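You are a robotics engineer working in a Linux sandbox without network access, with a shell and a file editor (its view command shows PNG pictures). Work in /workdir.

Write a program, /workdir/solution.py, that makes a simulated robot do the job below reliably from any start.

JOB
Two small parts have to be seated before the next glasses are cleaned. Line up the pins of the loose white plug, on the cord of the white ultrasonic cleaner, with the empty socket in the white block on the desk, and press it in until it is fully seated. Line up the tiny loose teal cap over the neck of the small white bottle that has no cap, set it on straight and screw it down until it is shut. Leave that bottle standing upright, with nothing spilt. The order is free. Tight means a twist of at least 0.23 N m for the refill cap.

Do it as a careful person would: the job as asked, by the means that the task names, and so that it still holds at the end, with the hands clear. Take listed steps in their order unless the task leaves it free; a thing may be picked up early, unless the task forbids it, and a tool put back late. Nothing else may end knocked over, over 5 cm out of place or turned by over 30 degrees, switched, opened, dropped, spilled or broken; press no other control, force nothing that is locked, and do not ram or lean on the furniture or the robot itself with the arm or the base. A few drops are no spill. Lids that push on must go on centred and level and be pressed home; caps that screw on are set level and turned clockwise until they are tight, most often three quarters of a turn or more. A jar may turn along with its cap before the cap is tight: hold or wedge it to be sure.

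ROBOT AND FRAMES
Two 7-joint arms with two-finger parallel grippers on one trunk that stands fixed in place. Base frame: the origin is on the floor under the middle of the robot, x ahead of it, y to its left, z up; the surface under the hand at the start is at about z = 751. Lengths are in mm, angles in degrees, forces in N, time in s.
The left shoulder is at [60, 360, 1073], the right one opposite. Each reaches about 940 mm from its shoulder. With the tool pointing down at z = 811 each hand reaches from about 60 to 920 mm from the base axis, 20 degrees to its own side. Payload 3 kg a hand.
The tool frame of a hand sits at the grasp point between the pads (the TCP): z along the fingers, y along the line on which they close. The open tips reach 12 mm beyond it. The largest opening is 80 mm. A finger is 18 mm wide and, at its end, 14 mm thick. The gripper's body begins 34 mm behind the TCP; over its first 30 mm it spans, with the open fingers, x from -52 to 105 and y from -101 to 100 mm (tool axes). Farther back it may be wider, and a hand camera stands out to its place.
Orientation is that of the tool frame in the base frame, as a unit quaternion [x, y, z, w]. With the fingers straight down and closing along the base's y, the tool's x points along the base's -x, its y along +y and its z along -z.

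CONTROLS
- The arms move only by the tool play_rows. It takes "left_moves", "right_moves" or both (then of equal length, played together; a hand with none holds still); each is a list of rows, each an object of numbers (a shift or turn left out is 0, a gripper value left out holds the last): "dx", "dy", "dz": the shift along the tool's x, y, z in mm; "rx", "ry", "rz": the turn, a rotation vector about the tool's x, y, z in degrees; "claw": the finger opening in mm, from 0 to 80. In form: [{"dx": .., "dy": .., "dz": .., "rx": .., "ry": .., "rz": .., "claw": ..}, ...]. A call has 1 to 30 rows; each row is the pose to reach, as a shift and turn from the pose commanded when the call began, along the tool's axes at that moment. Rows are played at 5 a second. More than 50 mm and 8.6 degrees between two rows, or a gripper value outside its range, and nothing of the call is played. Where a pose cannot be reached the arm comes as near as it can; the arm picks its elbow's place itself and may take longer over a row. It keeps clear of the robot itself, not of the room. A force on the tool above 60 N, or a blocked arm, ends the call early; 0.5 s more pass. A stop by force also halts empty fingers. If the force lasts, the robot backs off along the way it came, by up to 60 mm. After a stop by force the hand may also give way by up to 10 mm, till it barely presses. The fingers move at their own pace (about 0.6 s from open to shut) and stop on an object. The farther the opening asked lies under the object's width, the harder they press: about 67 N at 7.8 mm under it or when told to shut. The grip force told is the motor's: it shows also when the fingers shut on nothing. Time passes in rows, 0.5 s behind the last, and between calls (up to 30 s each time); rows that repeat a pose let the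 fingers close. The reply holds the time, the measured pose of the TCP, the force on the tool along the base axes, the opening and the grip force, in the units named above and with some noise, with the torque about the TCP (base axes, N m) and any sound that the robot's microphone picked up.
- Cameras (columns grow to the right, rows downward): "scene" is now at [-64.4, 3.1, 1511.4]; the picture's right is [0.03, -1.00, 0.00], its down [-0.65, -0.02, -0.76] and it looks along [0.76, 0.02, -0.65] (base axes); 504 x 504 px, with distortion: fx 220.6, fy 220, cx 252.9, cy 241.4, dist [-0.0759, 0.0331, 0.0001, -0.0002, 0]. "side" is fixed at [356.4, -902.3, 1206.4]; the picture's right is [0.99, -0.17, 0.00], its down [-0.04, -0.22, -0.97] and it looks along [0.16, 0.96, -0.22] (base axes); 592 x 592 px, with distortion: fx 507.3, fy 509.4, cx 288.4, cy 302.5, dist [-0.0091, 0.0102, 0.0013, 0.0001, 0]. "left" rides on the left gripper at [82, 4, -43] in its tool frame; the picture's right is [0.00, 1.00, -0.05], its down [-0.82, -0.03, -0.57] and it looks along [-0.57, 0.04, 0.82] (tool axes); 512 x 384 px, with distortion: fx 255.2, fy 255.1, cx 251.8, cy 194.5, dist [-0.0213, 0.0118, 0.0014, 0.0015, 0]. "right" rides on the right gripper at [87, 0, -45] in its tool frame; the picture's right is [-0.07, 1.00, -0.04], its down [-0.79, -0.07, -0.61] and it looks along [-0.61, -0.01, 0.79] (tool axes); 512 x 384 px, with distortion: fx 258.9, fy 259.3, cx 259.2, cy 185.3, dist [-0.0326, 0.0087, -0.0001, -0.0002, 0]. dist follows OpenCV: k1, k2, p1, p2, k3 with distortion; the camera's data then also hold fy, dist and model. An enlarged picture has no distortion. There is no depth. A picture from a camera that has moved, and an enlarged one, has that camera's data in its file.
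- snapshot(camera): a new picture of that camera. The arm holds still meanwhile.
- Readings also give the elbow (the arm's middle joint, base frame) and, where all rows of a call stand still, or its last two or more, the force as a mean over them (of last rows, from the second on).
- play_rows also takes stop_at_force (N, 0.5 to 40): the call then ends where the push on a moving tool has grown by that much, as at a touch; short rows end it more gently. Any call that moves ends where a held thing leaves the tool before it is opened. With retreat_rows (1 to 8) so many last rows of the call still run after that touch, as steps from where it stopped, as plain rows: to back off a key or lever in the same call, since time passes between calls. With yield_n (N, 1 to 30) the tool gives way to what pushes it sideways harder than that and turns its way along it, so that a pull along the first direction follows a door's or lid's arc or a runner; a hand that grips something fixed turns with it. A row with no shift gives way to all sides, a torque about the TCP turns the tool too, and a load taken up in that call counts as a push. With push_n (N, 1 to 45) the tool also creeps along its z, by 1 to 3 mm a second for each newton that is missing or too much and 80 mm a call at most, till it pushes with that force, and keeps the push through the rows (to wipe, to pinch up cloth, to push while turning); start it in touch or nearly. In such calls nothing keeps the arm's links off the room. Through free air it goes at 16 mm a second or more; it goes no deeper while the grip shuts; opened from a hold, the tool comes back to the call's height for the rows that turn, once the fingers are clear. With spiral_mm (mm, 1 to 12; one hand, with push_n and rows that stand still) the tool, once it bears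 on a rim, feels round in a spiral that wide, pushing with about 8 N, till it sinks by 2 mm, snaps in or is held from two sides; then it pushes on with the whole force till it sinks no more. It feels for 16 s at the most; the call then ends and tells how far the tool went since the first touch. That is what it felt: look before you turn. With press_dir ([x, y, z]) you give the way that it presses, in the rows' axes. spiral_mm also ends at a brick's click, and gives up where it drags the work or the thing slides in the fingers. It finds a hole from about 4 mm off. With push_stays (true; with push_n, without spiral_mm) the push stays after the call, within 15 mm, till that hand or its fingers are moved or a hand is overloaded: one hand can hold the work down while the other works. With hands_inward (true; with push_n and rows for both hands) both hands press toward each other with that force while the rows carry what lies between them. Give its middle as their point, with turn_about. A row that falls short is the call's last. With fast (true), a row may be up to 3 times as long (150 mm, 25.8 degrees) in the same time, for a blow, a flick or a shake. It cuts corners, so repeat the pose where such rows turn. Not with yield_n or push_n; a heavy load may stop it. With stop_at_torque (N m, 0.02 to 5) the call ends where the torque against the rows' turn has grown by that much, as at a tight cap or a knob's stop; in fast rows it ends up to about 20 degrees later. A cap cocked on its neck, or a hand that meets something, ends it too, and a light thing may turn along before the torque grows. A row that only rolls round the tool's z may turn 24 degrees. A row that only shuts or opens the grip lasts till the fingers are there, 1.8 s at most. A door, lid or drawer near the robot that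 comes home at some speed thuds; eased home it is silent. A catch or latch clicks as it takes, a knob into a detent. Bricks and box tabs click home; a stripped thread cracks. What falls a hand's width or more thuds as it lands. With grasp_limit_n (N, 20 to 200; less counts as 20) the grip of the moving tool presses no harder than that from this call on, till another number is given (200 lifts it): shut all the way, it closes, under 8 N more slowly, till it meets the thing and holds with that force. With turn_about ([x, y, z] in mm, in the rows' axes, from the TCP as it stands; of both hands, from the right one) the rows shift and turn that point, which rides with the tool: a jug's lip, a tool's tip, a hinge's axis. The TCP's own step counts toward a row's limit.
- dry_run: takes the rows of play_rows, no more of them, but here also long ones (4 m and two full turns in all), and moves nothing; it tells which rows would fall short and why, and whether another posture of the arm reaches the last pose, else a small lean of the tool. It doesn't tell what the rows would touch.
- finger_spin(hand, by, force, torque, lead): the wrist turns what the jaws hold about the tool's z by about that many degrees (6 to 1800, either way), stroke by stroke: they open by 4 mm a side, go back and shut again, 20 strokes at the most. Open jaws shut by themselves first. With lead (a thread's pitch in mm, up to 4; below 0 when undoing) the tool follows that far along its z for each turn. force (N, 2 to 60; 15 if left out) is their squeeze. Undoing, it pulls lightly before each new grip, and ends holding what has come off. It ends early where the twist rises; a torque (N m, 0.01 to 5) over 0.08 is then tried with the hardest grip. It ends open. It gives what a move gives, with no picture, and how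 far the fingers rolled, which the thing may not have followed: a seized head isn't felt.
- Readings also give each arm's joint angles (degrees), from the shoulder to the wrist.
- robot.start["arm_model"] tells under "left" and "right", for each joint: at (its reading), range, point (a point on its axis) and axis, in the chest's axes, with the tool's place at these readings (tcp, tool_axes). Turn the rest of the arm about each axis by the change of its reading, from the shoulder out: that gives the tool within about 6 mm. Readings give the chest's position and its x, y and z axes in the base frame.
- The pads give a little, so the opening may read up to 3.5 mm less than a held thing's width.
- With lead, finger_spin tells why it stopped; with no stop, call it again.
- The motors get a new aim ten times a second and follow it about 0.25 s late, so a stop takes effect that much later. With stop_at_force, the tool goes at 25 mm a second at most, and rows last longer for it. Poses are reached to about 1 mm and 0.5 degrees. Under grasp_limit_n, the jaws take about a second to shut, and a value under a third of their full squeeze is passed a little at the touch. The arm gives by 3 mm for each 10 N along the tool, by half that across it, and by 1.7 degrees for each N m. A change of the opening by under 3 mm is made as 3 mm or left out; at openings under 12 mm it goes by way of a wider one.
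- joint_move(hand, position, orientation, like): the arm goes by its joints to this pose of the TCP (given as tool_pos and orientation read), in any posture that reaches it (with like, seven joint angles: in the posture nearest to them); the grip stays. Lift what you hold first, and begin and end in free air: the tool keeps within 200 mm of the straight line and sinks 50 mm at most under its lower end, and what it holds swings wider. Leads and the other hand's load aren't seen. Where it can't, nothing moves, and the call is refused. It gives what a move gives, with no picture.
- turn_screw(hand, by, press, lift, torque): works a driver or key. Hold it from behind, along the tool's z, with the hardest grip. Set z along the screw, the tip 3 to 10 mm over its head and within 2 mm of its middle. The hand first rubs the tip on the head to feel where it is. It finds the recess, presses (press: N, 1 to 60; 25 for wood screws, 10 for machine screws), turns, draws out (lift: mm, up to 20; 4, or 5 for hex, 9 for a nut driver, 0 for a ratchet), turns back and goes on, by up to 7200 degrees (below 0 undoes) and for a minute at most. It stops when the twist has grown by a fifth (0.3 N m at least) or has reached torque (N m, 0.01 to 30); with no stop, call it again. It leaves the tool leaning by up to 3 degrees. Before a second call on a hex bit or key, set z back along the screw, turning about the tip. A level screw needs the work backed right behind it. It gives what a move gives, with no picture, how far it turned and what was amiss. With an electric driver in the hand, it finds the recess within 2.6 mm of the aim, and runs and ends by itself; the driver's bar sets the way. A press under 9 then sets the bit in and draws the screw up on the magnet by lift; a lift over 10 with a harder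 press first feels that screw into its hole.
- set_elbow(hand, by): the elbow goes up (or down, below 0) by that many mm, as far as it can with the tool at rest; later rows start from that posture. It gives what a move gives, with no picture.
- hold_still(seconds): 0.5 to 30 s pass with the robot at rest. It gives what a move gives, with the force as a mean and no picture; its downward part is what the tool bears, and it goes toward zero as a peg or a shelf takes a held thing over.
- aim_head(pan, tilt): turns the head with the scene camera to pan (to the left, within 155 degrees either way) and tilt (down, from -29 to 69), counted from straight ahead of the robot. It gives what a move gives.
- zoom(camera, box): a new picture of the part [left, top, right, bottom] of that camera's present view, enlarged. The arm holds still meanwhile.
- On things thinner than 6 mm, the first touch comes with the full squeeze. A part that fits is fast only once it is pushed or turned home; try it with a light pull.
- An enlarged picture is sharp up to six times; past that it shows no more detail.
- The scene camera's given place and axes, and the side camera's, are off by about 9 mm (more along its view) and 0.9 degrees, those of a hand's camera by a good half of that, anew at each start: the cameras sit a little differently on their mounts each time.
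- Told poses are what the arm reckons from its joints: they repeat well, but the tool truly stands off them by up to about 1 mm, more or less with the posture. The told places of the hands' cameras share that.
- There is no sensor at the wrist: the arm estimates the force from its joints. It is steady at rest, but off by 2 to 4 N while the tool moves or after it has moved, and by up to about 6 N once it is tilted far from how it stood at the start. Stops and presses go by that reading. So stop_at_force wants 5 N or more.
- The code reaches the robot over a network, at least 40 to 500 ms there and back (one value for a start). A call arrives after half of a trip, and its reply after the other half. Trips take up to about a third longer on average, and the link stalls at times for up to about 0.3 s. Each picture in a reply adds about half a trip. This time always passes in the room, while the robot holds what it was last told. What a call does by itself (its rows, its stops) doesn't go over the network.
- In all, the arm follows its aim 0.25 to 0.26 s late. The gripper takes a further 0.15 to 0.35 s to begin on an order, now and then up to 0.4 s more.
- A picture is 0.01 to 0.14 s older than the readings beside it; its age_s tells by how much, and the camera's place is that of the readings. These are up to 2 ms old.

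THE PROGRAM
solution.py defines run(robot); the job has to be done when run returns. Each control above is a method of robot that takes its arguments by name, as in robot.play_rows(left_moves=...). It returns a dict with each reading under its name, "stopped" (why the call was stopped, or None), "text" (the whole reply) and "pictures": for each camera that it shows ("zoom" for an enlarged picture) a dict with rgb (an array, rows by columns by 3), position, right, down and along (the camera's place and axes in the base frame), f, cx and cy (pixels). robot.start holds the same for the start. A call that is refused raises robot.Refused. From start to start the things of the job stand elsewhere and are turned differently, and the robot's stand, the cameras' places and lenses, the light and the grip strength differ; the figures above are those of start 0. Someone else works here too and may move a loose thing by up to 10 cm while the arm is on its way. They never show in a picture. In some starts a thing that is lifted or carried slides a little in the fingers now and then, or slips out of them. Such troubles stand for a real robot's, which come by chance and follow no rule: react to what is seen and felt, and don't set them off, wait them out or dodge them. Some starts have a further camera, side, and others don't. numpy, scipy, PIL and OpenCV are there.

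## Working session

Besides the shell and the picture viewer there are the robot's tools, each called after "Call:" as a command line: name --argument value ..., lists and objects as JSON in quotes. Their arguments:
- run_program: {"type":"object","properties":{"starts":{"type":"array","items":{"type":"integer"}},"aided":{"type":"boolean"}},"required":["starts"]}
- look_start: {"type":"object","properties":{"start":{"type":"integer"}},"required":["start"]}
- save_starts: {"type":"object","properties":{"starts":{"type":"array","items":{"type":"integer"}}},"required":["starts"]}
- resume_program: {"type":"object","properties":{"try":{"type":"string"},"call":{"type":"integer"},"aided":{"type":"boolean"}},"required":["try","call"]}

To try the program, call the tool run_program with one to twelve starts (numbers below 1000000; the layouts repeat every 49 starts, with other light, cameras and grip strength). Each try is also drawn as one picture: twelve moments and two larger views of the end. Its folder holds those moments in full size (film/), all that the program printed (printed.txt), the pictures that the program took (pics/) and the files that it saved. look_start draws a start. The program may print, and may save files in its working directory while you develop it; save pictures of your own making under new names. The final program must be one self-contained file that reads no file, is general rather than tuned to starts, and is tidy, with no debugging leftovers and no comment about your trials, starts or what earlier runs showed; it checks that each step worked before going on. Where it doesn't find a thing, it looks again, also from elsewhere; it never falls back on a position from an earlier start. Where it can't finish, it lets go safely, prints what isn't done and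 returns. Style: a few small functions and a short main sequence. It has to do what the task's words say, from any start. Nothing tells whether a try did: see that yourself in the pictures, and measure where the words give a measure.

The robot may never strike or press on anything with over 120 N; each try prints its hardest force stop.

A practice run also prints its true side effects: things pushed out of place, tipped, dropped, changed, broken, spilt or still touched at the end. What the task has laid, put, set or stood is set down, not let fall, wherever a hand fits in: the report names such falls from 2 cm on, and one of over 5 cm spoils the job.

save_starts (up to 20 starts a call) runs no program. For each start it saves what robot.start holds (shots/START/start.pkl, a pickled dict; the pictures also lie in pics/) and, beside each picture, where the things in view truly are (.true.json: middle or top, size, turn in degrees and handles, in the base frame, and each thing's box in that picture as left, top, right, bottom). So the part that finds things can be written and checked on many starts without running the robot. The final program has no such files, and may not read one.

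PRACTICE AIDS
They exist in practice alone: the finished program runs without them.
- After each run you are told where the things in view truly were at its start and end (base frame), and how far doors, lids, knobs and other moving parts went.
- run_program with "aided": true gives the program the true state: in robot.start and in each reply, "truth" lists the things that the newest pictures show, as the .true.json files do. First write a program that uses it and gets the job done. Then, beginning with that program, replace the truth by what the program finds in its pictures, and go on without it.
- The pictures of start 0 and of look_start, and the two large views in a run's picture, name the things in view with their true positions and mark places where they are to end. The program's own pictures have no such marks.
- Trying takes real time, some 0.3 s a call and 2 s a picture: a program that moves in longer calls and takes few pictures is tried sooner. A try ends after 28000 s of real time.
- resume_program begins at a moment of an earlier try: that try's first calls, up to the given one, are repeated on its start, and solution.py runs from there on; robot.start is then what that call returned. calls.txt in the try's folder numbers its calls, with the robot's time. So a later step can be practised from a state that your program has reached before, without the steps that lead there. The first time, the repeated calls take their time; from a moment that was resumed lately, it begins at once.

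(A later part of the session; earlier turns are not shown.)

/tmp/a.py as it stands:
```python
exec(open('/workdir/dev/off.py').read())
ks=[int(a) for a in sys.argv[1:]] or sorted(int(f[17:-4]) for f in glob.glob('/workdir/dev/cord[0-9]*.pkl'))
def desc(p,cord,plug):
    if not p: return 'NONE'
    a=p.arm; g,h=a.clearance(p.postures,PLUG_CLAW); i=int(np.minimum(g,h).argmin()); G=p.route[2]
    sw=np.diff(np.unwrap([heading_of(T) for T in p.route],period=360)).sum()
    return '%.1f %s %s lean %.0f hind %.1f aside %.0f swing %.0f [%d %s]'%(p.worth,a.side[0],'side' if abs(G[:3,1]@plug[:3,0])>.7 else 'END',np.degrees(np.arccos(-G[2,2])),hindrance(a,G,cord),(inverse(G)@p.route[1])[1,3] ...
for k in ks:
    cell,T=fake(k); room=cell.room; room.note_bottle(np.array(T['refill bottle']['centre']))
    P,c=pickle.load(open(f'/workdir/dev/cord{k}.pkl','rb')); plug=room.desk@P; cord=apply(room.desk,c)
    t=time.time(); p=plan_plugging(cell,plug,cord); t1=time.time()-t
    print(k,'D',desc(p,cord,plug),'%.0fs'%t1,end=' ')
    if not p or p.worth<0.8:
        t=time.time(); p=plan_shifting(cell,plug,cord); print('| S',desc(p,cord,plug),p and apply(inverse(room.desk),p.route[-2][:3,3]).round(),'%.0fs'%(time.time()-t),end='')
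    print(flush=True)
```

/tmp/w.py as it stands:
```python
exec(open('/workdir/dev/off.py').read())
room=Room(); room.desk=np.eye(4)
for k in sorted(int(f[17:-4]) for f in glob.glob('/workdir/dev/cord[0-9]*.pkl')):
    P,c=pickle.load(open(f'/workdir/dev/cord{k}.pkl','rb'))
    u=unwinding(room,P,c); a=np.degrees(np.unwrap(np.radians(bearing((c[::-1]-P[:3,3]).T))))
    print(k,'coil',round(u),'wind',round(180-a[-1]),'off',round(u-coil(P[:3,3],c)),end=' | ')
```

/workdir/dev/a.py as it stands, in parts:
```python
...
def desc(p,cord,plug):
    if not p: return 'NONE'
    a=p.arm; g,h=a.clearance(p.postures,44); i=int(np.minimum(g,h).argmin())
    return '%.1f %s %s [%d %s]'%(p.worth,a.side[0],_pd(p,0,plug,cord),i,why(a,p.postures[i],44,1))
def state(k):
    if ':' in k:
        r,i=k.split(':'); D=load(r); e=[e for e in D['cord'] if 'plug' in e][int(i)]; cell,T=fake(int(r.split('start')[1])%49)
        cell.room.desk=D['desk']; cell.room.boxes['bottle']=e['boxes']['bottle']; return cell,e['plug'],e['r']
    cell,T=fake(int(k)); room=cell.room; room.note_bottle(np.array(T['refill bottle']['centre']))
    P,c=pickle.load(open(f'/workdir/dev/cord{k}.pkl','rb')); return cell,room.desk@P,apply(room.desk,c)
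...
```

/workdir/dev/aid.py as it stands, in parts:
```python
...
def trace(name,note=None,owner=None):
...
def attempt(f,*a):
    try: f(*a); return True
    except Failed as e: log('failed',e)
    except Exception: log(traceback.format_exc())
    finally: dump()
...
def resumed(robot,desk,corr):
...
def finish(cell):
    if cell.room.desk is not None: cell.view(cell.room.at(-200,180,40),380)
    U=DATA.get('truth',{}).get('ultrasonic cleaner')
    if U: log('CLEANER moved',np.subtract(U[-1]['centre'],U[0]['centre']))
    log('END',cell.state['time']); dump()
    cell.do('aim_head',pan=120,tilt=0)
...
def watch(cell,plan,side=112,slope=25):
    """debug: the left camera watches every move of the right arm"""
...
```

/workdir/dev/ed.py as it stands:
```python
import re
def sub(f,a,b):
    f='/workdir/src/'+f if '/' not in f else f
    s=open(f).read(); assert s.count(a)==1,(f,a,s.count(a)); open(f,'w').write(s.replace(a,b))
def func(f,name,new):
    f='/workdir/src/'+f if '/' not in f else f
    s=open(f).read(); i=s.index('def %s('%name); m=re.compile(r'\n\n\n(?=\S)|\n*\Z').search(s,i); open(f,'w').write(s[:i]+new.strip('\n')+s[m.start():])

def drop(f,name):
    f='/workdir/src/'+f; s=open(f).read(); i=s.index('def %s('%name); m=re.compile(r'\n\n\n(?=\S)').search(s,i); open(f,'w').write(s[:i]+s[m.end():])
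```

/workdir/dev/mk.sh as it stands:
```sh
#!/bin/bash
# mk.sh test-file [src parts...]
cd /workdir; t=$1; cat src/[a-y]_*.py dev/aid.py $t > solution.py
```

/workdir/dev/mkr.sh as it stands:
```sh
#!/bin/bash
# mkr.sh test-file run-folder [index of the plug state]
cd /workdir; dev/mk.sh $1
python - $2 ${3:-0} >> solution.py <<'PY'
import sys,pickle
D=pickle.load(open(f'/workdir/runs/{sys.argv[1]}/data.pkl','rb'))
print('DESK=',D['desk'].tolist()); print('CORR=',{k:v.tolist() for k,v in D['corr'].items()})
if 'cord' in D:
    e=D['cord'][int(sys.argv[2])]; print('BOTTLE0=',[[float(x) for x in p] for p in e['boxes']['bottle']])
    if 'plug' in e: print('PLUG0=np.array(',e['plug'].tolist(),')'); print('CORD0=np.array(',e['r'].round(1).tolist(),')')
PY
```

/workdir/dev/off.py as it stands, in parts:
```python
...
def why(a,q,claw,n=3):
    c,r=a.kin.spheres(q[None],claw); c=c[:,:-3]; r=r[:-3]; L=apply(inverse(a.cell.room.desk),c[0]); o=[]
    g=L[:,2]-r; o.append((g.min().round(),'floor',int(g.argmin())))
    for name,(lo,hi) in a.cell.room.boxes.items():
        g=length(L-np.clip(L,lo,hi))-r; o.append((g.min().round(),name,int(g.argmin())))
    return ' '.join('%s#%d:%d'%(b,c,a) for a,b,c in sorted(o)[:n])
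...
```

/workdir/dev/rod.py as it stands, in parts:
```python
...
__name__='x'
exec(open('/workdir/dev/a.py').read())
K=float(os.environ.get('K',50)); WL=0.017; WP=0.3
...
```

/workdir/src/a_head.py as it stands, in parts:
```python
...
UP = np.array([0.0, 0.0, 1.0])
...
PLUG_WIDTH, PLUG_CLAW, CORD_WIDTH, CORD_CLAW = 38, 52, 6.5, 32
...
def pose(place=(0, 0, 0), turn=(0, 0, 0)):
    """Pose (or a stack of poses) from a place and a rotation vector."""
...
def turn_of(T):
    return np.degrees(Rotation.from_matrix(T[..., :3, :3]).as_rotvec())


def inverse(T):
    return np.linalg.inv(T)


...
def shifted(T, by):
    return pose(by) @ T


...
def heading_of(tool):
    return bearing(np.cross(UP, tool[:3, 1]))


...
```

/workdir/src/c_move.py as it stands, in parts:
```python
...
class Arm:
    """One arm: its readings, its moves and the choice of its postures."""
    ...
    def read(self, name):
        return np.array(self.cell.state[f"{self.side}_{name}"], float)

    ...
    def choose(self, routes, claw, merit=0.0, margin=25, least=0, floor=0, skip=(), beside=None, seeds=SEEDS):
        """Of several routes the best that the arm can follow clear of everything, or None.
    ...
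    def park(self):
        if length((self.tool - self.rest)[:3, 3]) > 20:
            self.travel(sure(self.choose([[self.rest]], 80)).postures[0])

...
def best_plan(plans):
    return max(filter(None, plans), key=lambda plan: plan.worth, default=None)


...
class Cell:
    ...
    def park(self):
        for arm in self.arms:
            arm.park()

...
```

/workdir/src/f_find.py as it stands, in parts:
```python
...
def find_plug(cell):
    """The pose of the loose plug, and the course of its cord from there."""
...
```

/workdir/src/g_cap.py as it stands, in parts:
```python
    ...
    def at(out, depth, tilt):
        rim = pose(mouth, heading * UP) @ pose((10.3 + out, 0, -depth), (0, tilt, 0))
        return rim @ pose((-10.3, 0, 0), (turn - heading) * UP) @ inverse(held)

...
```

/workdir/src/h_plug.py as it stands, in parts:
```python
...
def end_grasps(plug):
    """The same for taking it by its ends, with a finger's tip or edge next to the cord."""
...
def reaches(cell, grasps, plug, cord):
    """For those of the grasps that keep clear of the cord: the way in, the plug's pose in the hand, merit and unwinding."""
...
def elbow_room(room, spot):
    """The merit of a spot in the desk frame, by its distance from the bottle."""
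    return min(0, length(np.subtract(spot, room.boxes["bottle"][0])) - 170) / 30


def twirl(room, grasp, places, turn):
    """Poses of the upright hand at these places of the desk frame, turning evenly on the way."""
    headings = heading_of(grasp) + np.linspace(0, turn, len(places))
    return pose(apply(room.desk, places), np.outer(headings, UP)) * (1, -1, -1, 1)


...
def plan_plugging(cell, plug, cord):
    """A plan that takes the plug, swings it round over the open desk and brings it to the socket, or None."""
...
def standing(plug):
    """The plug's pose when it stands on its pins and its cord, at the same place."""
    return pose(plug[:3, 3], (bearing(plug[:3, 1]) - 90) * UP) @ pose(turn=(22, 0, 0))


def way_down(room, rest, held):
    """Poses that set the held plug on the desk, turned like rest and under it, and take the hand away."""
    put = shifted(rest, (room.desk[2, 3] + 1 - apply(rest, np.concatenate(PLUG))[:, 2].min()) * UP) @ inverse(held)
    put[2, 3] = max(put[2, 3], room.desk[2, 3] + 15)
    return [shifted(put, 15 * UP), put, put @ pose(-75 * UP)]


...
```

```bash
cd /workdir && cat > dev/t13.py <<'E'
def plan_righting(cell, plug, cord, over, stay, spots):
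    room, routes, merits, sense = cell.room, [], [], -np.sign(plug[2, 0])
    for way, held, merit, _ in reaches(cell, end_grasps(plug), plug, cord):
        here = (inverse(room.desk) @ way[2])[:3, 3] * (1, 1, 0)
        for spot, last in itertools.product(spots, ((-190, 60, 0), (-160, 50, 0), (-210, 90, 0))):
            swing = twirl(room, way[2], np.linspace(here, spot, 4) + 70 * UP, sense * over)
            rest = standing(pose(room.at(*last), sense * stay * UP) @ pose(turn=turn_of(plug)))
            routes.append([*way, shifted(way[2], 15 * UP), *swing, *way_down(room, rest, held)])
            merits.append(merit + elbow_room(room, spot) + elbow_room(room, last) + 2 * sense * (swing[0] @ held)[2, 0])
    return best_plan(arm.choose(routes, PLUG_CLAW, merits, margin=20, least=3) for arm in cell.arms)
trace('plan_righting',_pd)
def run(robot):
    cell=resumed(robot,DESK,CORR); cell.room.boxes['bottle']=BOTTLE0
    def go():
        plug,cord=PLUG0,CORD0
        p=plan_righting(cell,plug,cord,210,90,((-190,150,0),(-190,120,0)))
        with watch(cell,p): attempt(shift_plug,p,plug)
        plug,cord=find_plug(cell); cell.right.park(); plan_plugging(cell,plug,cord)
    attempt(go); finish(cell)
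E
dev/mkr.sh dev/t13.py 071_start307 2; cat dev/w.py
```

```text
exec(open('/workdir/dev/ds.py').read())
os.path.exists('/tmp/m.png') and os.remove('/tmp/m.png')
def up(e,r):
    v=unpack(e['view']); im=bgr(v); im=np.clip(im*(220/np.percentile(im,99)),0,255).astype(np.uint8)
    if v.pose[2,1]>0: im=im[::-1,::-1].copy()
    return label(cv2.resize(im,(360,270)),r[9:]+' #'+str(e['n']))
ims=[]
for a in sys.argv[1:]:
    r,*ix=a.split(':'); W=load(r)['watch']; ims+=[up(e,r) for e in ([W[int(i)] for i in ix] or W)]
sheet(ims,min(4,len(ims)) if len(ims)!=6 else 3)
```

Call:
resume_program --try "071_start307" --call 231 --aided true

```text
start 307: the program ran to its end; ended at 353 s after 5 calls; force stops 0; side effects: none; picture: runs/072_start307/film.png
truly, at the start (base frame, mm): ultrasonic cleaner plug middle [746.0, -56.0, 762.0], turned -43.0 degrees; socket middle [909.0, -231.0, 821.0], turned -93.0 degrees; refill bottle middle [535.0, 182.0, 793.0], turned -49.0 degrees; cleaner start button middle [679.0, 116.0, 825.0], slid to -0.0 (shut 0.0, open 2.0); cleaner lid middle [743.0, 173.0, 834.0], turned to -0.0 degrees (shut 0.0, open 98.0); ultrasonic cleaner middle [732.0, 174.0, 784.0], turned -93.0 degrees; refill cap middle [527.0, -88.0, 748.0], turned -54.0 degrees; keyboard middle [934.0, 75.0, 1031.0], turned -96.0 degrees; refill cap middle [680.0, 480.0, 842.0], turned -110.0 degrees; ultrasonic cleaner cord middle [748.0, -59.0, 771.0]; lens brush middle [749.0, 375.0, 749.0], turned -54.0 degrees; empty refill bottle middle [680.0, 480.0, 795.0], turned -110.0 degrees
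truly, at the end (base frame, mm): ultrasonic cleaner plug middle [707.0, -191.0, 759.0], turned 84.0 degrees; socket middle [909.0, -231.0, 821.0], turned -93.0 degrees; refill bottle middle [535.0, 182.0, 793.0], turned -49.0 degrees; measuring jug middle [547.0, 569.0, 814.0], turned -93.0 degrees
truly, parts that move: cleaner start button slides from 0 (shut) to 2 (open) mm: -0 at the start, -0 to -0 on the way, -0 at the end; cleaner lid turns from 0 (shut) to 98 (open) degrees: -0 at the start, -0 to -0 on the way, -0 at the end; reading glasses left temple turns from 84 (shut) to 0 (open) degrees: 0 at the start, 0 to 0 on the way, 0 at the end; reading glasses right temple turns from 88 (shut) to 0 (open) degrees: 0 at the start, 0 to 0 on the way, 0 at the end; top pedestal drawer slides from 0 (shut) to 455 (open) mm: 0 at the start, 0 to 0 on the way, 0 at the end; computer power button slides from 0 (shut) to 2 (open) mm: -0 at the start, -0 to -0 on the way, -0 at the end
```

```bash
cd /workdir && cat runs/072_start307/log.txt; cat > /tmp/x.py <<'E'
__name__='x'
exec(open('/workdir/dev/a.py').read())
s=open('/workdir/dev/t13.py').read(); exec(s[:s.index('trace(')])
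cell,plug,cord=state('071_start307:2')
for way,held,merit,_ in reaches(cell,end_grasps(plug),plug,cord):
    print(round(merit,1),'head %.0f lean %.0f'%(heading_of(way[2]),np.degrees(np.arccos(-way[2][2,2]))),'roll in upright hand %.0f'%np.degrees(np.arcsin(held[2,0])),held[:3,3].round())
print(cell.right.kin.low,cell.right.kin.high)
E
python /tmp/x.py
```

```text
#0 plan_righting  NONE 
Traceback (most recent call last):
  File "solution.py", line 1466, in attempt
    try: f(*a); return True
         ~^^^^
  File "solution.py", line 1524, in go
    with watch(cell,p): attempt(shift_plug,p,plug)
         ~~~~~^^^^^^^^
  File "solution.py", line 1505, in watch
    if plan.arm is cell.right and L.aim(cell.room.at(-130,100,60),side,slope,560): L.rest=L.tool; Arm.move=m
       ^^^^^^^^
AttributeError: 'NoneType' object has no attribute 'arm'

END 349.8
-1.5 head 84 lean 34 roll in upright hand 36 [15. -0. 12.]
-2.6 head 84 lean 22 roll in upright hand 48 [-1. -0. 21.]
-1.6 head 84 lean 22 roll in upright hand 48 [15. -0. 11.]
-2.3 head 84 lean 10 roll in upright hand 60 [-2. -0. 20.]
-1.8 head 84 lean 10 roll in upright hand 60 [14. -0. 11.]
-1.9 head 84 lean 2 roll in upright hand 72 [-2. -0. 20.]
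-2.1 head 84 lean 2 roll in upright hand 72 [14. -0. 11.]
-1.6 head 84 lean 14 roll in upright hand 84 [-2. -0. 20.]
-2.3 head 84 lean 14 roll in upright hand 84 [14. -0. 10.]
-1.2 head 84 lean 26 roll in upright hand 84 [-2.  0. 19.]
-2.8 head 84 lean 26 roll in upright hand 84 [14.  0. 10.]
-1.1 head 84 lean 38 roll in upright hand 72 [-2.  0. 19.]
-1.4 head 84 lean 50 roll in upright hand 60 [-2.  0. 18.]
-1.6 head 84 lean 62 roll in upright hand 48 [-1.  0. 18.]
-2.6 head 84 lean 62 roll in upright hand 48 [-17.   0.   9.]
-1.2 head -96 lean 26 roll in upright hand 84 [ 2.  0. 19.]
-2.8 head -96 lean 26 roll in upright hand 84 [-14.   0.  10.]
-1.6 head -96 lean 14 roll in upright hand 84 [ 2. -0. 20.]
-2.3 head -96 lean 14 roll in upright hand 84 [-14.  -0.  10.]
-1.9 head -96 lean 2 roll in upright hand 72 [ 2. -0. 20.]
-2.1 head -96 lean 2 roll in upright hand 72 [-14.  -0.  11.]
-2.3 head -96 lean 10 roll in upright hand 60 [ 2. -0. 20.]
-1.8 head -96 lean 10 roll in upright hand 60 [-14.  -0.  11.]
-2.6 head -96 lean 22 roll in upright hand 48 [ 1. -0. 21.]
-1.6 head -96 lean 22 roll in upright hand 48 [-15.  -0.  11.]
-1.5 head -96 lean 34 roll in upright hand 36 [-15.  -0.  12.]
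-1.8 head -96 lean 46 roll in upright hand 24 [-15.  -0.  12.]
-2.1 head -96 lean 58 roll in upright hand 12 [-16.  -0.  12.]
[-164.  -99. -164.   35. -164.  -33. -209.] [164.  99. 164. 174. 164. 179. 119.]
```

```bash
cd /workdir && cat > dev/t13.py <<'E'
def plan_righting(cell, plug, cord):
    room, routes, merits, sense = cell.room, [], [], -np.sign(plug[2, 0])
    for way, held, merit, _ in reaches(cell, end_grasps(plug), plug, cord):
        here = (inverse(room.desk) @ way[2])[:3, 3] * (1, 1, 0)
        for over, spot, last in itertools.product((230, 200, 170, 140, 110), ((-190,150,0),(-190,110,0)), ((-190, 60, 0), (-160, 50, 0), (-210, 90, 0))):
            swing = twirl(room, way[2], np.linspace(here, spot, 4) + 70 * UP, sense * over)
            rest = standing(pose(room.at(*last), sense * (over-90) * UP) @ pose(turn=turn_of(plug)))
            routes.append([*way, shifted(way[2], 15 * UP), *swing, *way_down(room, rest, held)])
            merits.append(merit + elbow_room(room, spot) + elbow_room(room, last) + 2 * sense * (swing[0] @ held)[2, 0] + over/50)
    return best_plan(arm.choose(routes, PLUG_CLAW, merits, margin=20, least=3) for arm in cell.arms)
trace('plan_righting',_pd)
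def run(robot):
    cell=resumed(robot,DESK,CORR); cell.room.boxes['bottle']=BOTTLE0
    def go():
        plug,cord=PLUG0,CORD0
        for k in range(3):
            p=plan_righting(cell,plug,cord)
            with watch(cell,p): attempt(shift_plug,p,plug)
            plug,cord=find_plug(cell); cell.right.park()
            if plan_plugging(cell,plug,cord): break
    attempt(go); finish(cell)
E
cat >> /tmp/x.py <<'E'
print(desc(plan_righting(cell,plug,cord),cord,plug))
E
python /tmp/x.py | tail -1; dev/mkr.sh dev/t13.py 071_start307 2
```

```text
NONE
```

Call:
resume_program --try "071_start307" --call 231 --aided true

```text
start 307: the program ran to its end; ended at 354 s after 5 calls; force stops 0; side effects: none; picture: runs/073_start307/film.png
truly, at the start (base frame, mm): ultrasonic cleaner plug middle [746.0, -56.0, 762.0], turned -43.0 degrees; socket middle [909.0, -231.0, 821.0], turned -93.0 degrees; refill bottle middle [535.0, 182.0, 793.0], turned -49.0 degrees; cleaner start button middle [679.0, 116.0, 825.0], slid to -0.0 (shut 0.0, open 2.0); cleaner lid middle [743.0, 173.0, 834.0], turned to -0.0 degrees (shut 0.0, open 98.0); ultrasonic cleaner middle [732.0, 174.0, 784.0], turned -93.0 degrees; refill cap middle [527.0, -88.0, 748.0], turned -54.0 degrees; keyboard middle [934.0, 75.0, 1031.0], turned -96.0 degrees; refill cap middle [680.0, 480.0, 842.0], turned -110.0 degrees; ultrasonic cleaner cord middle [748.0, -59.0, 771.0]; lens brush middle [749.0, 375.0, 749.0], turned -54.0 degrees; empty refill bottle middle [680.0, 480.0, 795.0], turned -110.0 degrees
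truly, at the end (base frame, mm): ultrasonic cleaner plug middle [707.0, -191.0, 759.0], turned 84.0 degrees; socket middle [909.0, -231.0, 821.0], turned -93.0 degrees; refill bottle middle [535.0, 182.0, 793.0], turned -49.0 degrees; measuring jug middle [547.0, 569.0, 814.0], turned -93.0 degrees
truly, parts that move: cleaner start button slides from 0 (shut) to 2 (open) mm: -0 at the start, -0 to -0 on the way, -0 at the end; cleaner lid turns from 0 (shut) to 98 (open) degrees: -0 at the start, -0 to -0 on the way, -0 at the end
```

```bash
cd /workdir && cut -c1-220 runs/073_start307/log.txt; python dev/w.py 073_start307; cp /tmp/m.png /tmp/m1.png; python dev/s3.py 073_start307
```

```text
#0 plan_righting  NONE 
Traceback (most recent call last):
  File "solution.py", line 1466, in attempt
    try: f(*a); return True
         ~^^^^
  File "solution.py", line 1525, in go
    with watch(cell,p): attempt(shift_plug,p,plug)
         ~~~~~^^^^^^^^
  File "solution.py", line 1505, in watch
    if plan.arm is cell.right and L.aim(cell.room.at(-130,100,60),side,slope,560): L.rest=L.tool; Arm.move=m
       ^^^^^^^^
AttributeError: 'NoneType' object has no attribute 'arm'

END 349.8
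073_start307: TracebackTraceback (most recent call last):
  File "/workdir/dev/w.py", line 9, in <module>
    r,*ix=a.split(':'); W=load(r)['watch']; ims+=[up(e,r) for e in ([W[int(i)] for i in ix] or W)]
                          ~~~~~~~^^^^^^^^^
KeyError: 'watch'
cp: cannot stat '/tmp/m.png': No such file or directory
Traceback (most recent call last):
  File "/workdir/dev/s3.py", line 25, in <module>
    sheet(ims,N)
    ~~~~~^^^^^^^
  File "<string>", line 20, in sheet
ValueError: max() iterable argument is empty
```

```bash
cd /workdir && cat > /tmp/x.py <<'E'
__name__='x'
exec(open('/workdir/dev/a.py').read())
s=open('/workdir/dev/t13.py').read(); exec(s[:s.index('trace(')])
cell,plug,cord=state('071_start307:2')
ch=Arm.choose
def c(self,routes,claw,merit,**k):
    if self.side=='right':
        for n in range(3,len(routes[0])+1):
            p=ch(self,[r[:n] for r in routes],claw,merit,**k); print(n,p and (round(p.worth,1),p.postures[:,6].round(),[round(heading_of(T)) for T in p.route]), p and why(self,p.postures[-1],52))
Arm.choose=c
plan_righting(cell,plug,cord)
E
python /tmp/x.py
```

```text
3 (np.float64(4.6), array([-48., -47., -47.]), [-96, -96, -96]) floor#0:42 shelf#28:50 shelf end#27:66
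4 (np.float64(4.6), array([-48., -47., -47., -47.]), [-96, -96, -96, -96]) shelf#28:50 floor#0:57 shelf end#26:60
5 (np.float64(4.6), array([-48., -47., -47., -47., -65.]), [-96, -96, -96, -96, -96]) shelf end#26:43 shelf#26:68 floor#0:79
6 (np.float64(4.6), array([ -48.,  -47.,  -47.,  -47.,  -65., -130.]), [-96, -96, -96, -96, -96, -19]) shelf end#27:54 shelf#27:57 block#22:73
7 (np.float64(4.6), array([ -41.,  -39.,  -38.,  -39.,  -52., -119., -189.]), [-96, -96, -96, -96, -96, -19, 58]) shelf end#24:52 shelf#27:54 cleaner#22:76
8 (np.float64(4.2), array([  58.,   56.,   56.,   57.,   98.,   32.,  -34., -100.]), [84, 84, 84, 84, 84, 161, -122, -46]) shelf#27:54 shelf end#27:55 floor#0:79
9 (np.float64(2.7), array([ 111.,  110.,  110.,  109.,   88.,   22.,  -43., -109.,  -11.]), [84, 84, 84, 84, 84, 161, -122, -46, -136]) shelf#28:21 floor#10:34 cleaner#24:48
10 (np.float64(2.7), array([ 111.,  110.,  110.,  109.,   88.,   20.,  -46., -112.,  -11.,  -11.]), [84, 84, 84, 84, 84, 161, -122, -46, -136, -136]) floor#10:19 shelf#28:26 cleaner#27:42
11 None None
```

```bash
cd /workdir && python - <<'E'
exec(open('dev/ed.py').read())
sub('dev/t13.py',"for over, spot, last in itertools.product((230, 200, 170, 140, 110), ((-190,150,0),(-190,110,0)), ((-190, 60, 0), (-160, 50, 0), (-210, 90, 0))):","for over, back, spot, last in itertools.product((230, 200, 170, 140), (100, 130), ((-190,150,0),(-220,130,0)), ((-190, 20, 0), (-240, 30, 0))):")
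sub('dev/t13.py',"(over-90)","(over-back)")
E
python /tmp/x.py | tail -2; dev/mkr.sh dev/t13.py 071_start307 2
```

```text
10 (np.float64(2.7), array([ 111.,  110.,  110.,  109.,   88.,   22.,  -43., -109.,   -7.,   -6.]), [84, 84, 84, 84, 84, 161, -122, -46, -146, -146]) floor#10:19 shelf#28:27 shelf end#28:65
11 (np.float64(0.6), array([105., 104., 103., 103.,  88.,  48.,   9., -29.,  62.,  61.,  63.]), [84, 84, 84, 84, 84, 131, 178, -136, 94, 94, 94]) lamp#28:21 floor#10:55 block#17:92
```

```bash
cd /workdir && python - <<'E'
exec(open('dev/ed.py').read())
sub('h_plug.py',"return [shifted(put, 15 * UP), put, put @ pose(-75 * UP)]","return [shifted(put, 15 * UP), put, put @ pose(-35 * UP)]")
E
python /tmp/x.py | tail -2; dev/mkr.sh dev/t13.py 071_start307 2
```

```text
10 (np.float64(2.7), array([ 111.,  110.,  110.,  109.,   88.,   22.,  -43., -109.,   -7.,   -6.]), [84, 84, 84, 84, 84, 161, -122, -46, -146, -146]) floor#10:19 shelf#28:27 shelf end#28:65
11 (np.float64(2.7), array([ 111.,  110.,  110.,  109.,   88.,   21.,  -44., -109.,   -7.,   -6.,   -6.]), [84, 84, 84, 84, 84, 161, -122, -46, -146, -146, -146]) shelf#28:10 floor#10:45 shelf end#26:58
```

Call:
resume_program --try "071_start307" --call 231 --aided true

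```text
start 307: the program ran to its end; ended at 456 s after 78 calls; force stops 0; side effects: none; picture: runs/074_start307/film.png
truly, at the start (base frame, mm): ultrasonic cleaner plug middle [746.0, -56.0, 762.0], turned -43.0 degrees; socket middle [909.0, -231.0, 821.0], turned -93.0 degrees; refill bottle middle [535.0, 182.0, 793.0], turned -49.0 degrees; cleaner start button middle [679.0, 116.0, 825.0], slid to -0.0 (shut 0.0, open 2.0); cleaner lid middle [743.0, 173.0, 834.0], turned to -0.0 degrees (shut 0.0, open 98.0); ultrasonic cleaner middle [732.0, 174.0, 784.0], turned -93.0 degrees; refill cap middle [527.0, -88.0, 748.0], turned -54.0 degrees; keyboard middle [934.0, 75.0, 1031.0], turned -96.0 degrees; refill cap middle [680.0, 480.0, 842.0], turned -110.0 degrees; ultrasonic cleaner cord middle [748.0, -59.0, 771.0]; lens brush middle [749.0, 375.0, 749.0], turned -54.0 degrees; empty refill bottle middle [680.0, 480.0, 795.0], turned -110.0 degrees
truly, at the end (base frame, mm): ultrasonic cleaner plug middle [723.0, -164.0, 760.0], turned 76.0 degrees; socket middle [909.0, -231.0, 821.0], turned -93.0 degrees; refill bottle middle [535.0, 182.0, 793.0], turned -49.0 degrees; measuring jug middle [547.0, 569.0, 814.0], turned -93.0 degrees
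truly, parts that move: cleaner start button slides from 0 (shut) to 2 (open) mm: -0 at the start, -0 to -0 on the way, -0 at the end; cleaner lid turns from 0 (shut) to 98 (open) degrees: -0 at the start, -0 to -0 on the way, -0 at the end; reading glasses right temple turns from 88 (shut) to 0 (open) degrees: 0 at the start, 0 to 0 on the way, 0 at the end; computer power button slides from 0 (shut) to 2 (open) mm: -0 at the start, -0 to -0 on the way, -0 at the end; thumb stick turns from 0 (shut) to 20 (open) degrees: 0 at the start, 0 to 0 on the way, 0 at the end; reading glasses left temple turns from 84 (shut) to 0 (open) degrees: 0 at the start, 0 to 0 on the way, 0 at the end; top pedestal drawer slides from 0 (shut) to 455 (open) mm: 0 at the start, 0 to 0 on the way, 0 at the end
```

```bash
cd /workdir && grep -v watch runs/074_start307/log.txt | cut -c1-200; python dev/w.py 074_start307; cp /tmp/m.png /tmp/m1.png; python dev/s3.py 074_start307
```

```text
#0 plan_righting Plan(2.76 right [ 60.  66. -53.  72.  18.  76. 111.] [ 684.9 -156.5  799. ] z[-0.32 -0.58 -0.75] h-146) {END l34 r-36 h0.0 a0 w130} 
  confirm plug 0.99 [0.06 1.94 1.35] [-0.36  1.98 -0.04]
  confirm plug 0.98 [0.04 2.19 1.87] [ 1.14  2.37 -0.01]
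   #31 play_ r 390.2 [702.0, -162.4, 811.8] F [2.0, 0.2, 2.2] Tz -0.15 -0.07 gap 5.4 0.1 [ 41.  46. -27.  97.  27.  44.  36.]  ['stopped in row 9 (right hand): the held thing left the tool; the comman
#35 shift_plug FAILED what the hand carried slipped out or got caught
failed what the hand carried slipped out or got caught
#54 spot_plug [ 728.77 -161.21  775.99]  
#69 spot_plug [ 730.97 -158.01  771.78]  
#69 fit_plug [ 726.3 -154.6  763.4] z[0.23 0.89 0.4 ] h-105 share 0.96 n4 sc 116 
#69 find_plug [ 726.3 -154.6  763.4] z[0.23 0.89 0.4 ] h-105 | arr(120, 3)  (16s)
#73 plan_plugging  NONE 
#73 plan_righting  NONE 
Traceback (most recent call last):
  File "solution.py", line 1466, in attempt
    try: f(*a); return True
         ~^^^^
  File "solution.py", line 1525, in go
AttributeError: 'NoneType' object has no attribute 'arm'

CLEANER moved [0. 0. 0.]
END 453.0
074_start307:{END l34 r-36 h0.0 a0 w130} c0.99 c0.98
  #69 z0.4 fit 0.96 Traceback
  cleaner [0. 0. 0.]
```

View /tmp/m1.png

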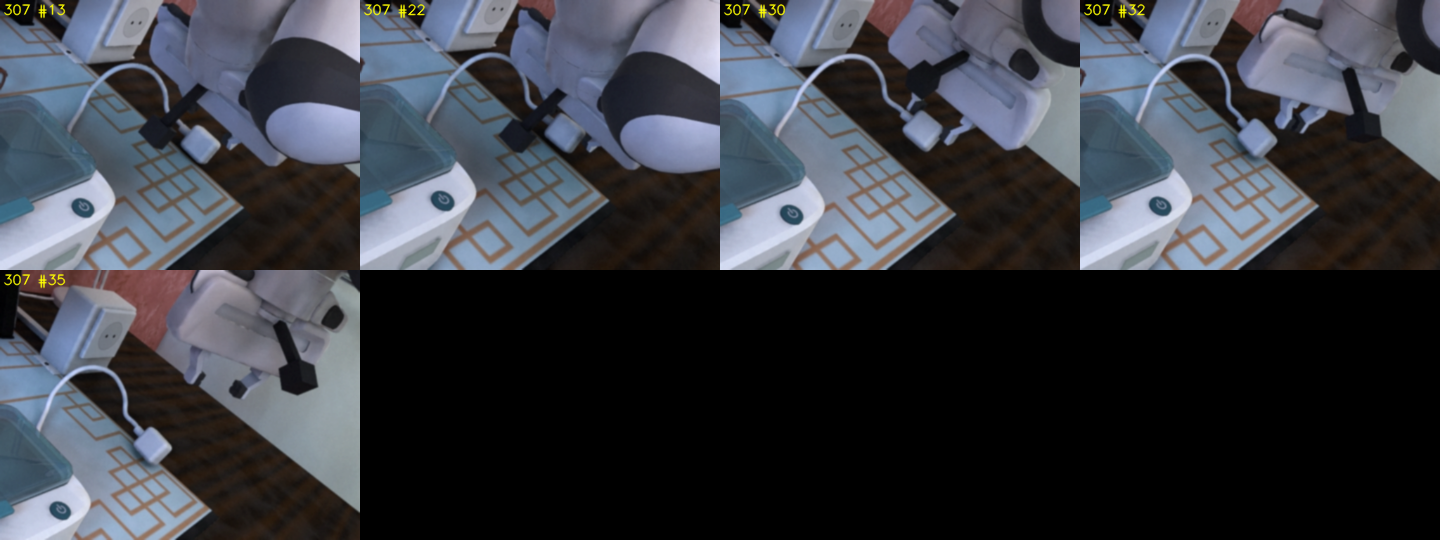

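```bash
cd /workdir && sed -n 15,50p runs/074_start307/long.txt | cut -c1-260; grep -h "left the tool" runs/071_start307/long.txt | cut -c1-400 | head -3
```

```text
   #13 zoom left
   watch 13 [-190.   54.   64.] [0. 0. 0.]
   #14 play_ r 371.6 [709.7, -166.9, 806.0] F [0.6, -0.2, 1.9] Tz -0.19 -0.06 gap 51.5 0.0 [ 58.  67. -50.  78.  17.  68. 112.]  
   #15 play_ r 372.4 [709.8, -167.0, 806.2] F [0.5, 0.3, 1.4] Tz -0.17 -0.05 gap 51.5 0.0 [ 58.  67. -50.  78.  17.  68. 112.] {'stop_at_force': 12} 
   #16 play_ r 373.2 [709.1, -166.3, 806.1] F [0.0, 0.6, 0.9] Tz -0.18 -0.03 gap 51.5 0.1 [ 59.  67. -50.  78.  17.  67. 112.]  
   #17 play_ r 374.4 [709.0, -167.3, 806.0] F [-0.3, 2.0, 0.2] Tz -0.17 0.15 gap 51.5 0.0 [ 58.  67. -50.  78.  17.  67. 112.]  
   #18 play_ r 375.5 [709.7, -166.2, 805.9] F [2.4, 0.0, 1.2] Tz -0.16 0.06 gap 51.5 0.1 [ 58.  67. -50.  78.  17.  67. 112.]  
   #19 play_ r 376.7 [709.3, -167.1, 806.8] F [1.7, 0.1, 0.8] Tz -0.17 -0.03 gap 51.5 0.1 [ 58.  67. -50.  78.  17.  68. 112.]  
   #20 zoom right
  confirm plug 0.98 [0.04 2.19 1.87] [ 1.14  2.37 -0.01]
   #21 play_ r 378.9 [709.6, -183.3, 782.1] F [1.6, 2.0, 6.5] Tz -0.13 0.08 gap 51.8 0.5 [ 57.  69. -49.  80.  18.  64. 111.] {'stop_at_force': 12} 
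   #22 zoom left
   watch 22 [-189.   37.   40.] [0. 0. 0.]
   #23 play_ r 379.9 [708.8, -183.5, 781.9] F [4.0, 3.1, 10.5] Tz -0.14 0.05 gap 52.2 1.4 [ 58.  68. -49.  80.  18.  63. 112.]  
   #24 play_ r 381.0 [707.2, -185.8, 776.7] F [2.5, 0.5, 5.9] Tz -0.12 0.1 gap 51.8 0.6 [ 57.  69. -48.  80.  18.  63. 111.]  
   #25 play_ r 382.2 [706.6, -184.7, 778.5] F [0.4, 1.6, 4.9] Tz -0.14 -0.03 gap 51.5 0.0 [ 57.  69. -49.  79.  18.  65. 111.]  
   #26 play_ r 383.3 [707.7, -184.0, 778.9] F [2.3, 1.7, 2.3] Tz -0.13 -0.23 gap 51.5 0.1 [ 57.  69. -49.  80.  18.  64. 112.]  
   #27 play_ r 385.0 [708.1, -183.6, 779.0] F [1.2, 0.7, 3.6] Tz -0.11 -0.17 gap 40.0 20.9 [ 57.  69. -48.  80.  18.  64. 112.]  
   #28 play_ r 386.1 [707.3, -187.6, 793.8] F [2.4, -0.2, -0.2] Tz -0.14 -0.25 gap 40.0 21.3 [ 58.  67. -49.  82.  17.  64. 110.]  
   #29 play_ r 387.9 [707.8, -186.8, 811.6] F [0.2, 1.6, -0.3] Tz -0.09 -0.03 gap 40.0 20.7 [ 47.  49. -37.  96.  38.  47.  89.]  
   #30 zoom left
   watch 30 [-191.   33.   70.] [0. 0. 0.]
   #31 play_ r 390.2 [702.0, -162.4, 811.8] F [2.0, 0.2, 2.2] Tz -0.15 -0.07 gap 5.4 0.1 [ 41.  46. -27.  97.  27.  44.  36.]  ['stopped in row 9 (right hand): the held thing left the tool; the commanded pose is now the measured one']
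   #32 zoom left
   watch 32 [-198.   58.   70.] [0. 0. 0.]
   #33 play_ r 391.6 [701.9, -162.4, 811.9] F [1.4, 0.7, 1.2] Tz -0.14 -0.01 gap 58.0 0.1 [ 41.  46. -27.  97.  27.  44.  36.]  
   #34 play_ r 393.6 [702.0, -162.3, 886.6] F [0.4, 1.7, -1.1] Tz -0.11 -0.06 gap 58.0 0.0 [ 43.  38. -30.  98.  23.  51.  38.]  
   #35 zoom left
   watch 35 [-198.   58.  145.] [0. 0. 0.]
#35 shift_plug FAILED what the hand carried slipped out or got caught
failed what the hand carried slipped out or got caught
   #36 joint l 394.9 [574.9, 338.2, 1110.6] F [2.2, -2.3, -1.1] Tz -0.08 0.01 gap 79.9 0.1 [ -4.  -4.  -2. 118.  27.  75. -51.]  
   #37 joint l 396.2 [492.8, 413.7, 1163.3] F [1.4, -2.7, 0.0] Tz -0.01 -0.03 gap 79.9 0.1 [ -9. -20.  -3. 126.  12.  78. -34.]  
   #38 joint l 397.6 [399.3, 480.1, 1200.2] F [0.2, -2.3, 0.5] Tz 0.0 -0.14 gap 79.9 0.0 [-10. -37.  -7. 134.  -4.  82. -15.]  
   #39 joint r 399.4 [612.1, -186.9, 959.2] F [0.9, 0.2, 1.3] Tz 0.0 -0.08 gap 58.0 0.1 [ 35.  21. -20. 106.   8.  69.  24.]  
   #40 joint r 400.7 [555.4, -282.4, 1045.8] F [2.2, 1.1, 1.1] Tz -0.06 -0.05 gap 58.0 0.0 [ 21.   2. -13. 118.   1.  74.  14.]  
   #115 play_ r 167.6 [702.6, -83.4, 827.3] F [2.4, 1.2, 0.9] Tz -0.11 -0.09 gap 0.0 14.7 [-18.  63.  56.  86. -57.  63. -50.]  ['stopped in row 10 (right hand): the held thing left the tool; the commanded pose is now the measured one']
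   #255 play_ r 381.0 [684.2, -187.7, 793.1] F [1.7, -0.4, 0.6] Tz 0.0 -0.16 gap 29.9 0.1 [ 23.  46.  -8.  91.   6.  56. -63.]  ['stopped in row 6 (right hand): the held thing left the tool; the commanded pose is now the measured one']
   #544 play_ r 789.9 [675.1, -122.0, 801.1] F [1.3, 1.2, 0.5] Tz -0.08 0.24 gap 2.5 0.0 [ 35.  40. -14. 109. 108.  24.  64.]  ['stopped in row 5 (right hand): the held thing left the tool; the commanded pose is now the measured one']
```

```bash
cd /workdir && python - <<'E'
exec(open('dev/ed.py').read())
sub('h_plug.py',"return [shifted(put, 15 * UP), put, put @ pose(-35 * UP)]","return [shifted(put, 15 * UP), put, put @ pose(-75 * UP)]")
E
ls runs | grep -E "322|282"; python dev/s3.py $(ls runs | grep -E "322|282") | cut -c1-200; grep -l "pinch" runs/*/*.py 2>/dev/null | head; ls runs/074_start307
```

```text
060_start282
062_start282
064_start282
065_start282
066_start282
067_start282
068_start282
069_start282
071_start322
060_start282: sh(0.92l){END l47 r40 h0.0 a0 w-14} c0.85 c0.83 shift sh(1.14l){END l47 r40 h0.0 a-0 w-38} c0.85 c0.79 shift sh(1.22l){END l45 r40 h0.0 a0 w-38} c0.85 c0.77 shift sh(1.24l){END l46 r40 h
  cleaner [0. 0. 0.]
062_start282:
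  #89 z0.87 fit 0.92 pl(1.48r){side l28 r0 h0.0 a0 w90} !the plug was not found g32.3
  #171 z0.87 fit 0.91 pl(1.85r){side l28 r9 h0.0 a0 w102} !the plug was not found g32.3
  cleaner [0. 0. 0.]
064_start282:
  #89 z0.88 fit 0.94{END l46 r40 h0.0 a-0 w-64} c0.87 c0.76 shift
  #163 z0.61 fit 0.95 pl(-6.14r){side^H l33 r17 h2.5 a0 w183}{END l20 r60 h0.0 a0 w-86} c0.96 c0.99 shift
  #236 z0.72 fit 0.89 pl(-8.73r){side^H l17 r20 h4.3 a8 w-176}
  cleaner [0. 0. 0.]
065_start282:
  #88 z0.88 fit 0.94{END l46 r40 h0.0 a0 w-60} c0.86 c0.81 shift
  #157 z0.76 fit 0.94 pl(-0.92r){side l21 r35 h0.5 a-0 w79}{END l35 r50 h0.0 a-0 w-60} c0.96 c0.93 shift
  #225 z0.75 fit 0.89
  cleaner [0. 0. 0.]
066_start282:
  #88 z0.88 fit 0.92{END^ l45 r40 h0.0 a-0 w-90} c0.95 c0.95
  #154 z0.88 fit 0.92
  cleaner [0. 0. 0.]
067_start282:
  #88 z0.88 fit 0.94{END l30 r12 h0.3 a0 w-135} c0.84 c0.98 shift
  #159 z-0. fit 0.92
  cleaner [0. 0. 0.]
068_start282:
  #89 z0.88 fit 0.93{END l35 r24 h0.8 a0 w-124} c0.84 c0.98 shift !the plug was not found g58.4
069_start282:
  #89 z0.88 fit 0.94{END l30 r12 h0.5 a0 w-24} c0.9 c0.92 !the fingers missed what  g57.7
  #157 z0.86 fit 0.95{END l55 r48 h0.2 a-0 w2} c0.85 c0.82 shift
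  #232 z0.89 fit 0.98 pl(0.99r){side l8 r-2 h0.0 a0 w-324} c0.9 c0.95 h0.91 !the plug has turned in t g52.0 *thud*
  #311 z0.01 fit 0.92 sh(-0.61r){END l65 r24 h0.0 a0 w26} c0.96 c0.97 shift
  #380 z0.92 fit 0.94 pl(0.46r){side l33 r12 h0.0 a0 w137} c0.94 c0.91 !the fingers missed what  g52.3
  #446 z0.91 fit 0.93 pl(0.93r){side l34 r12 h0.0 a0 w138} c0.95 c0.92 h0.69 touch22.0 spiral18.1 h0.84 !the plug has turned in t g51.8
  #532 z0.7 fit 0.92 pl(0.99r){side l19 r-19 h0.0 a0 w-277} c0.98 c0.99 !the fingers missed what  g51.6
  #601 z0.71 fit 0.95 pl(0.91r){side l32 r-1 h1.3 a-0 w-290} c0.95 c0.96 h0.95 touch16.3 spiral8.3 in8.6 insert touch13.5 *snap* press
  cleaner [0. 0. 0.]
071_start322:
  #99 z0.9 fit 0.94 pl(-4.07r){side^ l26 r-5 h0.1 a-0 w129} st(1.07r){side l16 r-6 h0.0 a0 w139} c0.95 c0.91 !the fingers missed what  g58.0
  #172 z0.9 fit 0.96 pl(-3.83r){side^ l26 r-5 h0.0 a0 w129} st(1.27r){side l16 r-6 h0.0 a0 w139} c0.96 c0.93 !the fingers missed what  g58.1
  #245 z0.9 fit 0.96 pl(-3.50r){side^ l26 r-5 h0.0 a0 w129} st(1.07r){side l16 r-6 h0.0 a0 w139} c0.96 c0.9 !the fingers missed what  g57.8
  #321 z0.9 fit 0.95 pl(-3.31r){side^ l34 r0 h0.1 a0 w117} st(1.16r){side l16 r-6 h0.0 a-0 w139} c0.96 c0.92 !the fingers missed what  g58.0
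  #395 z0.9 fit 0.95 pl(-3.48r){side^ l34 r0 h0.1 a0 w117} st(1.88r){side l16 r-6 h0.0 a0 w139} c0.96 c0.92 !the fingers missed what  g58.1
  #468 z0.9 fit 0.95 pl(-2.90r){side^ l33 r0 h0.0 a0 w117} sh(3.16r){side l45 r-0 h0.0 a0 w-22} c0.97 c0.94 !the fingers missed what  g58.0
  #538 z0.68 fit 0.93 pl(-0.65r){side l20 r22 h0.0 a0 w-80} c0.88 c0.84 h0.92 touch10.4 in10.3 insert touch12.8 *snap* press CAP [ 0.  0. 47.] PLUG [-13.   0.   0.]
  cleaner [ -4. -39.   0.]
runs/061_start288/solution.py
runs/062_start263/solution.py
runs/062_start282/solution.py
runs/062_start288/solution.py
runs/063_start260/solution.py
runs/063_start262/solution.py
runs/063_start269/solution.py
runs/063_start277/solution.py
calls.txt
data.pkl
film
film.png
log.txt
long.txt
pics
printed.txt
solution.py
```

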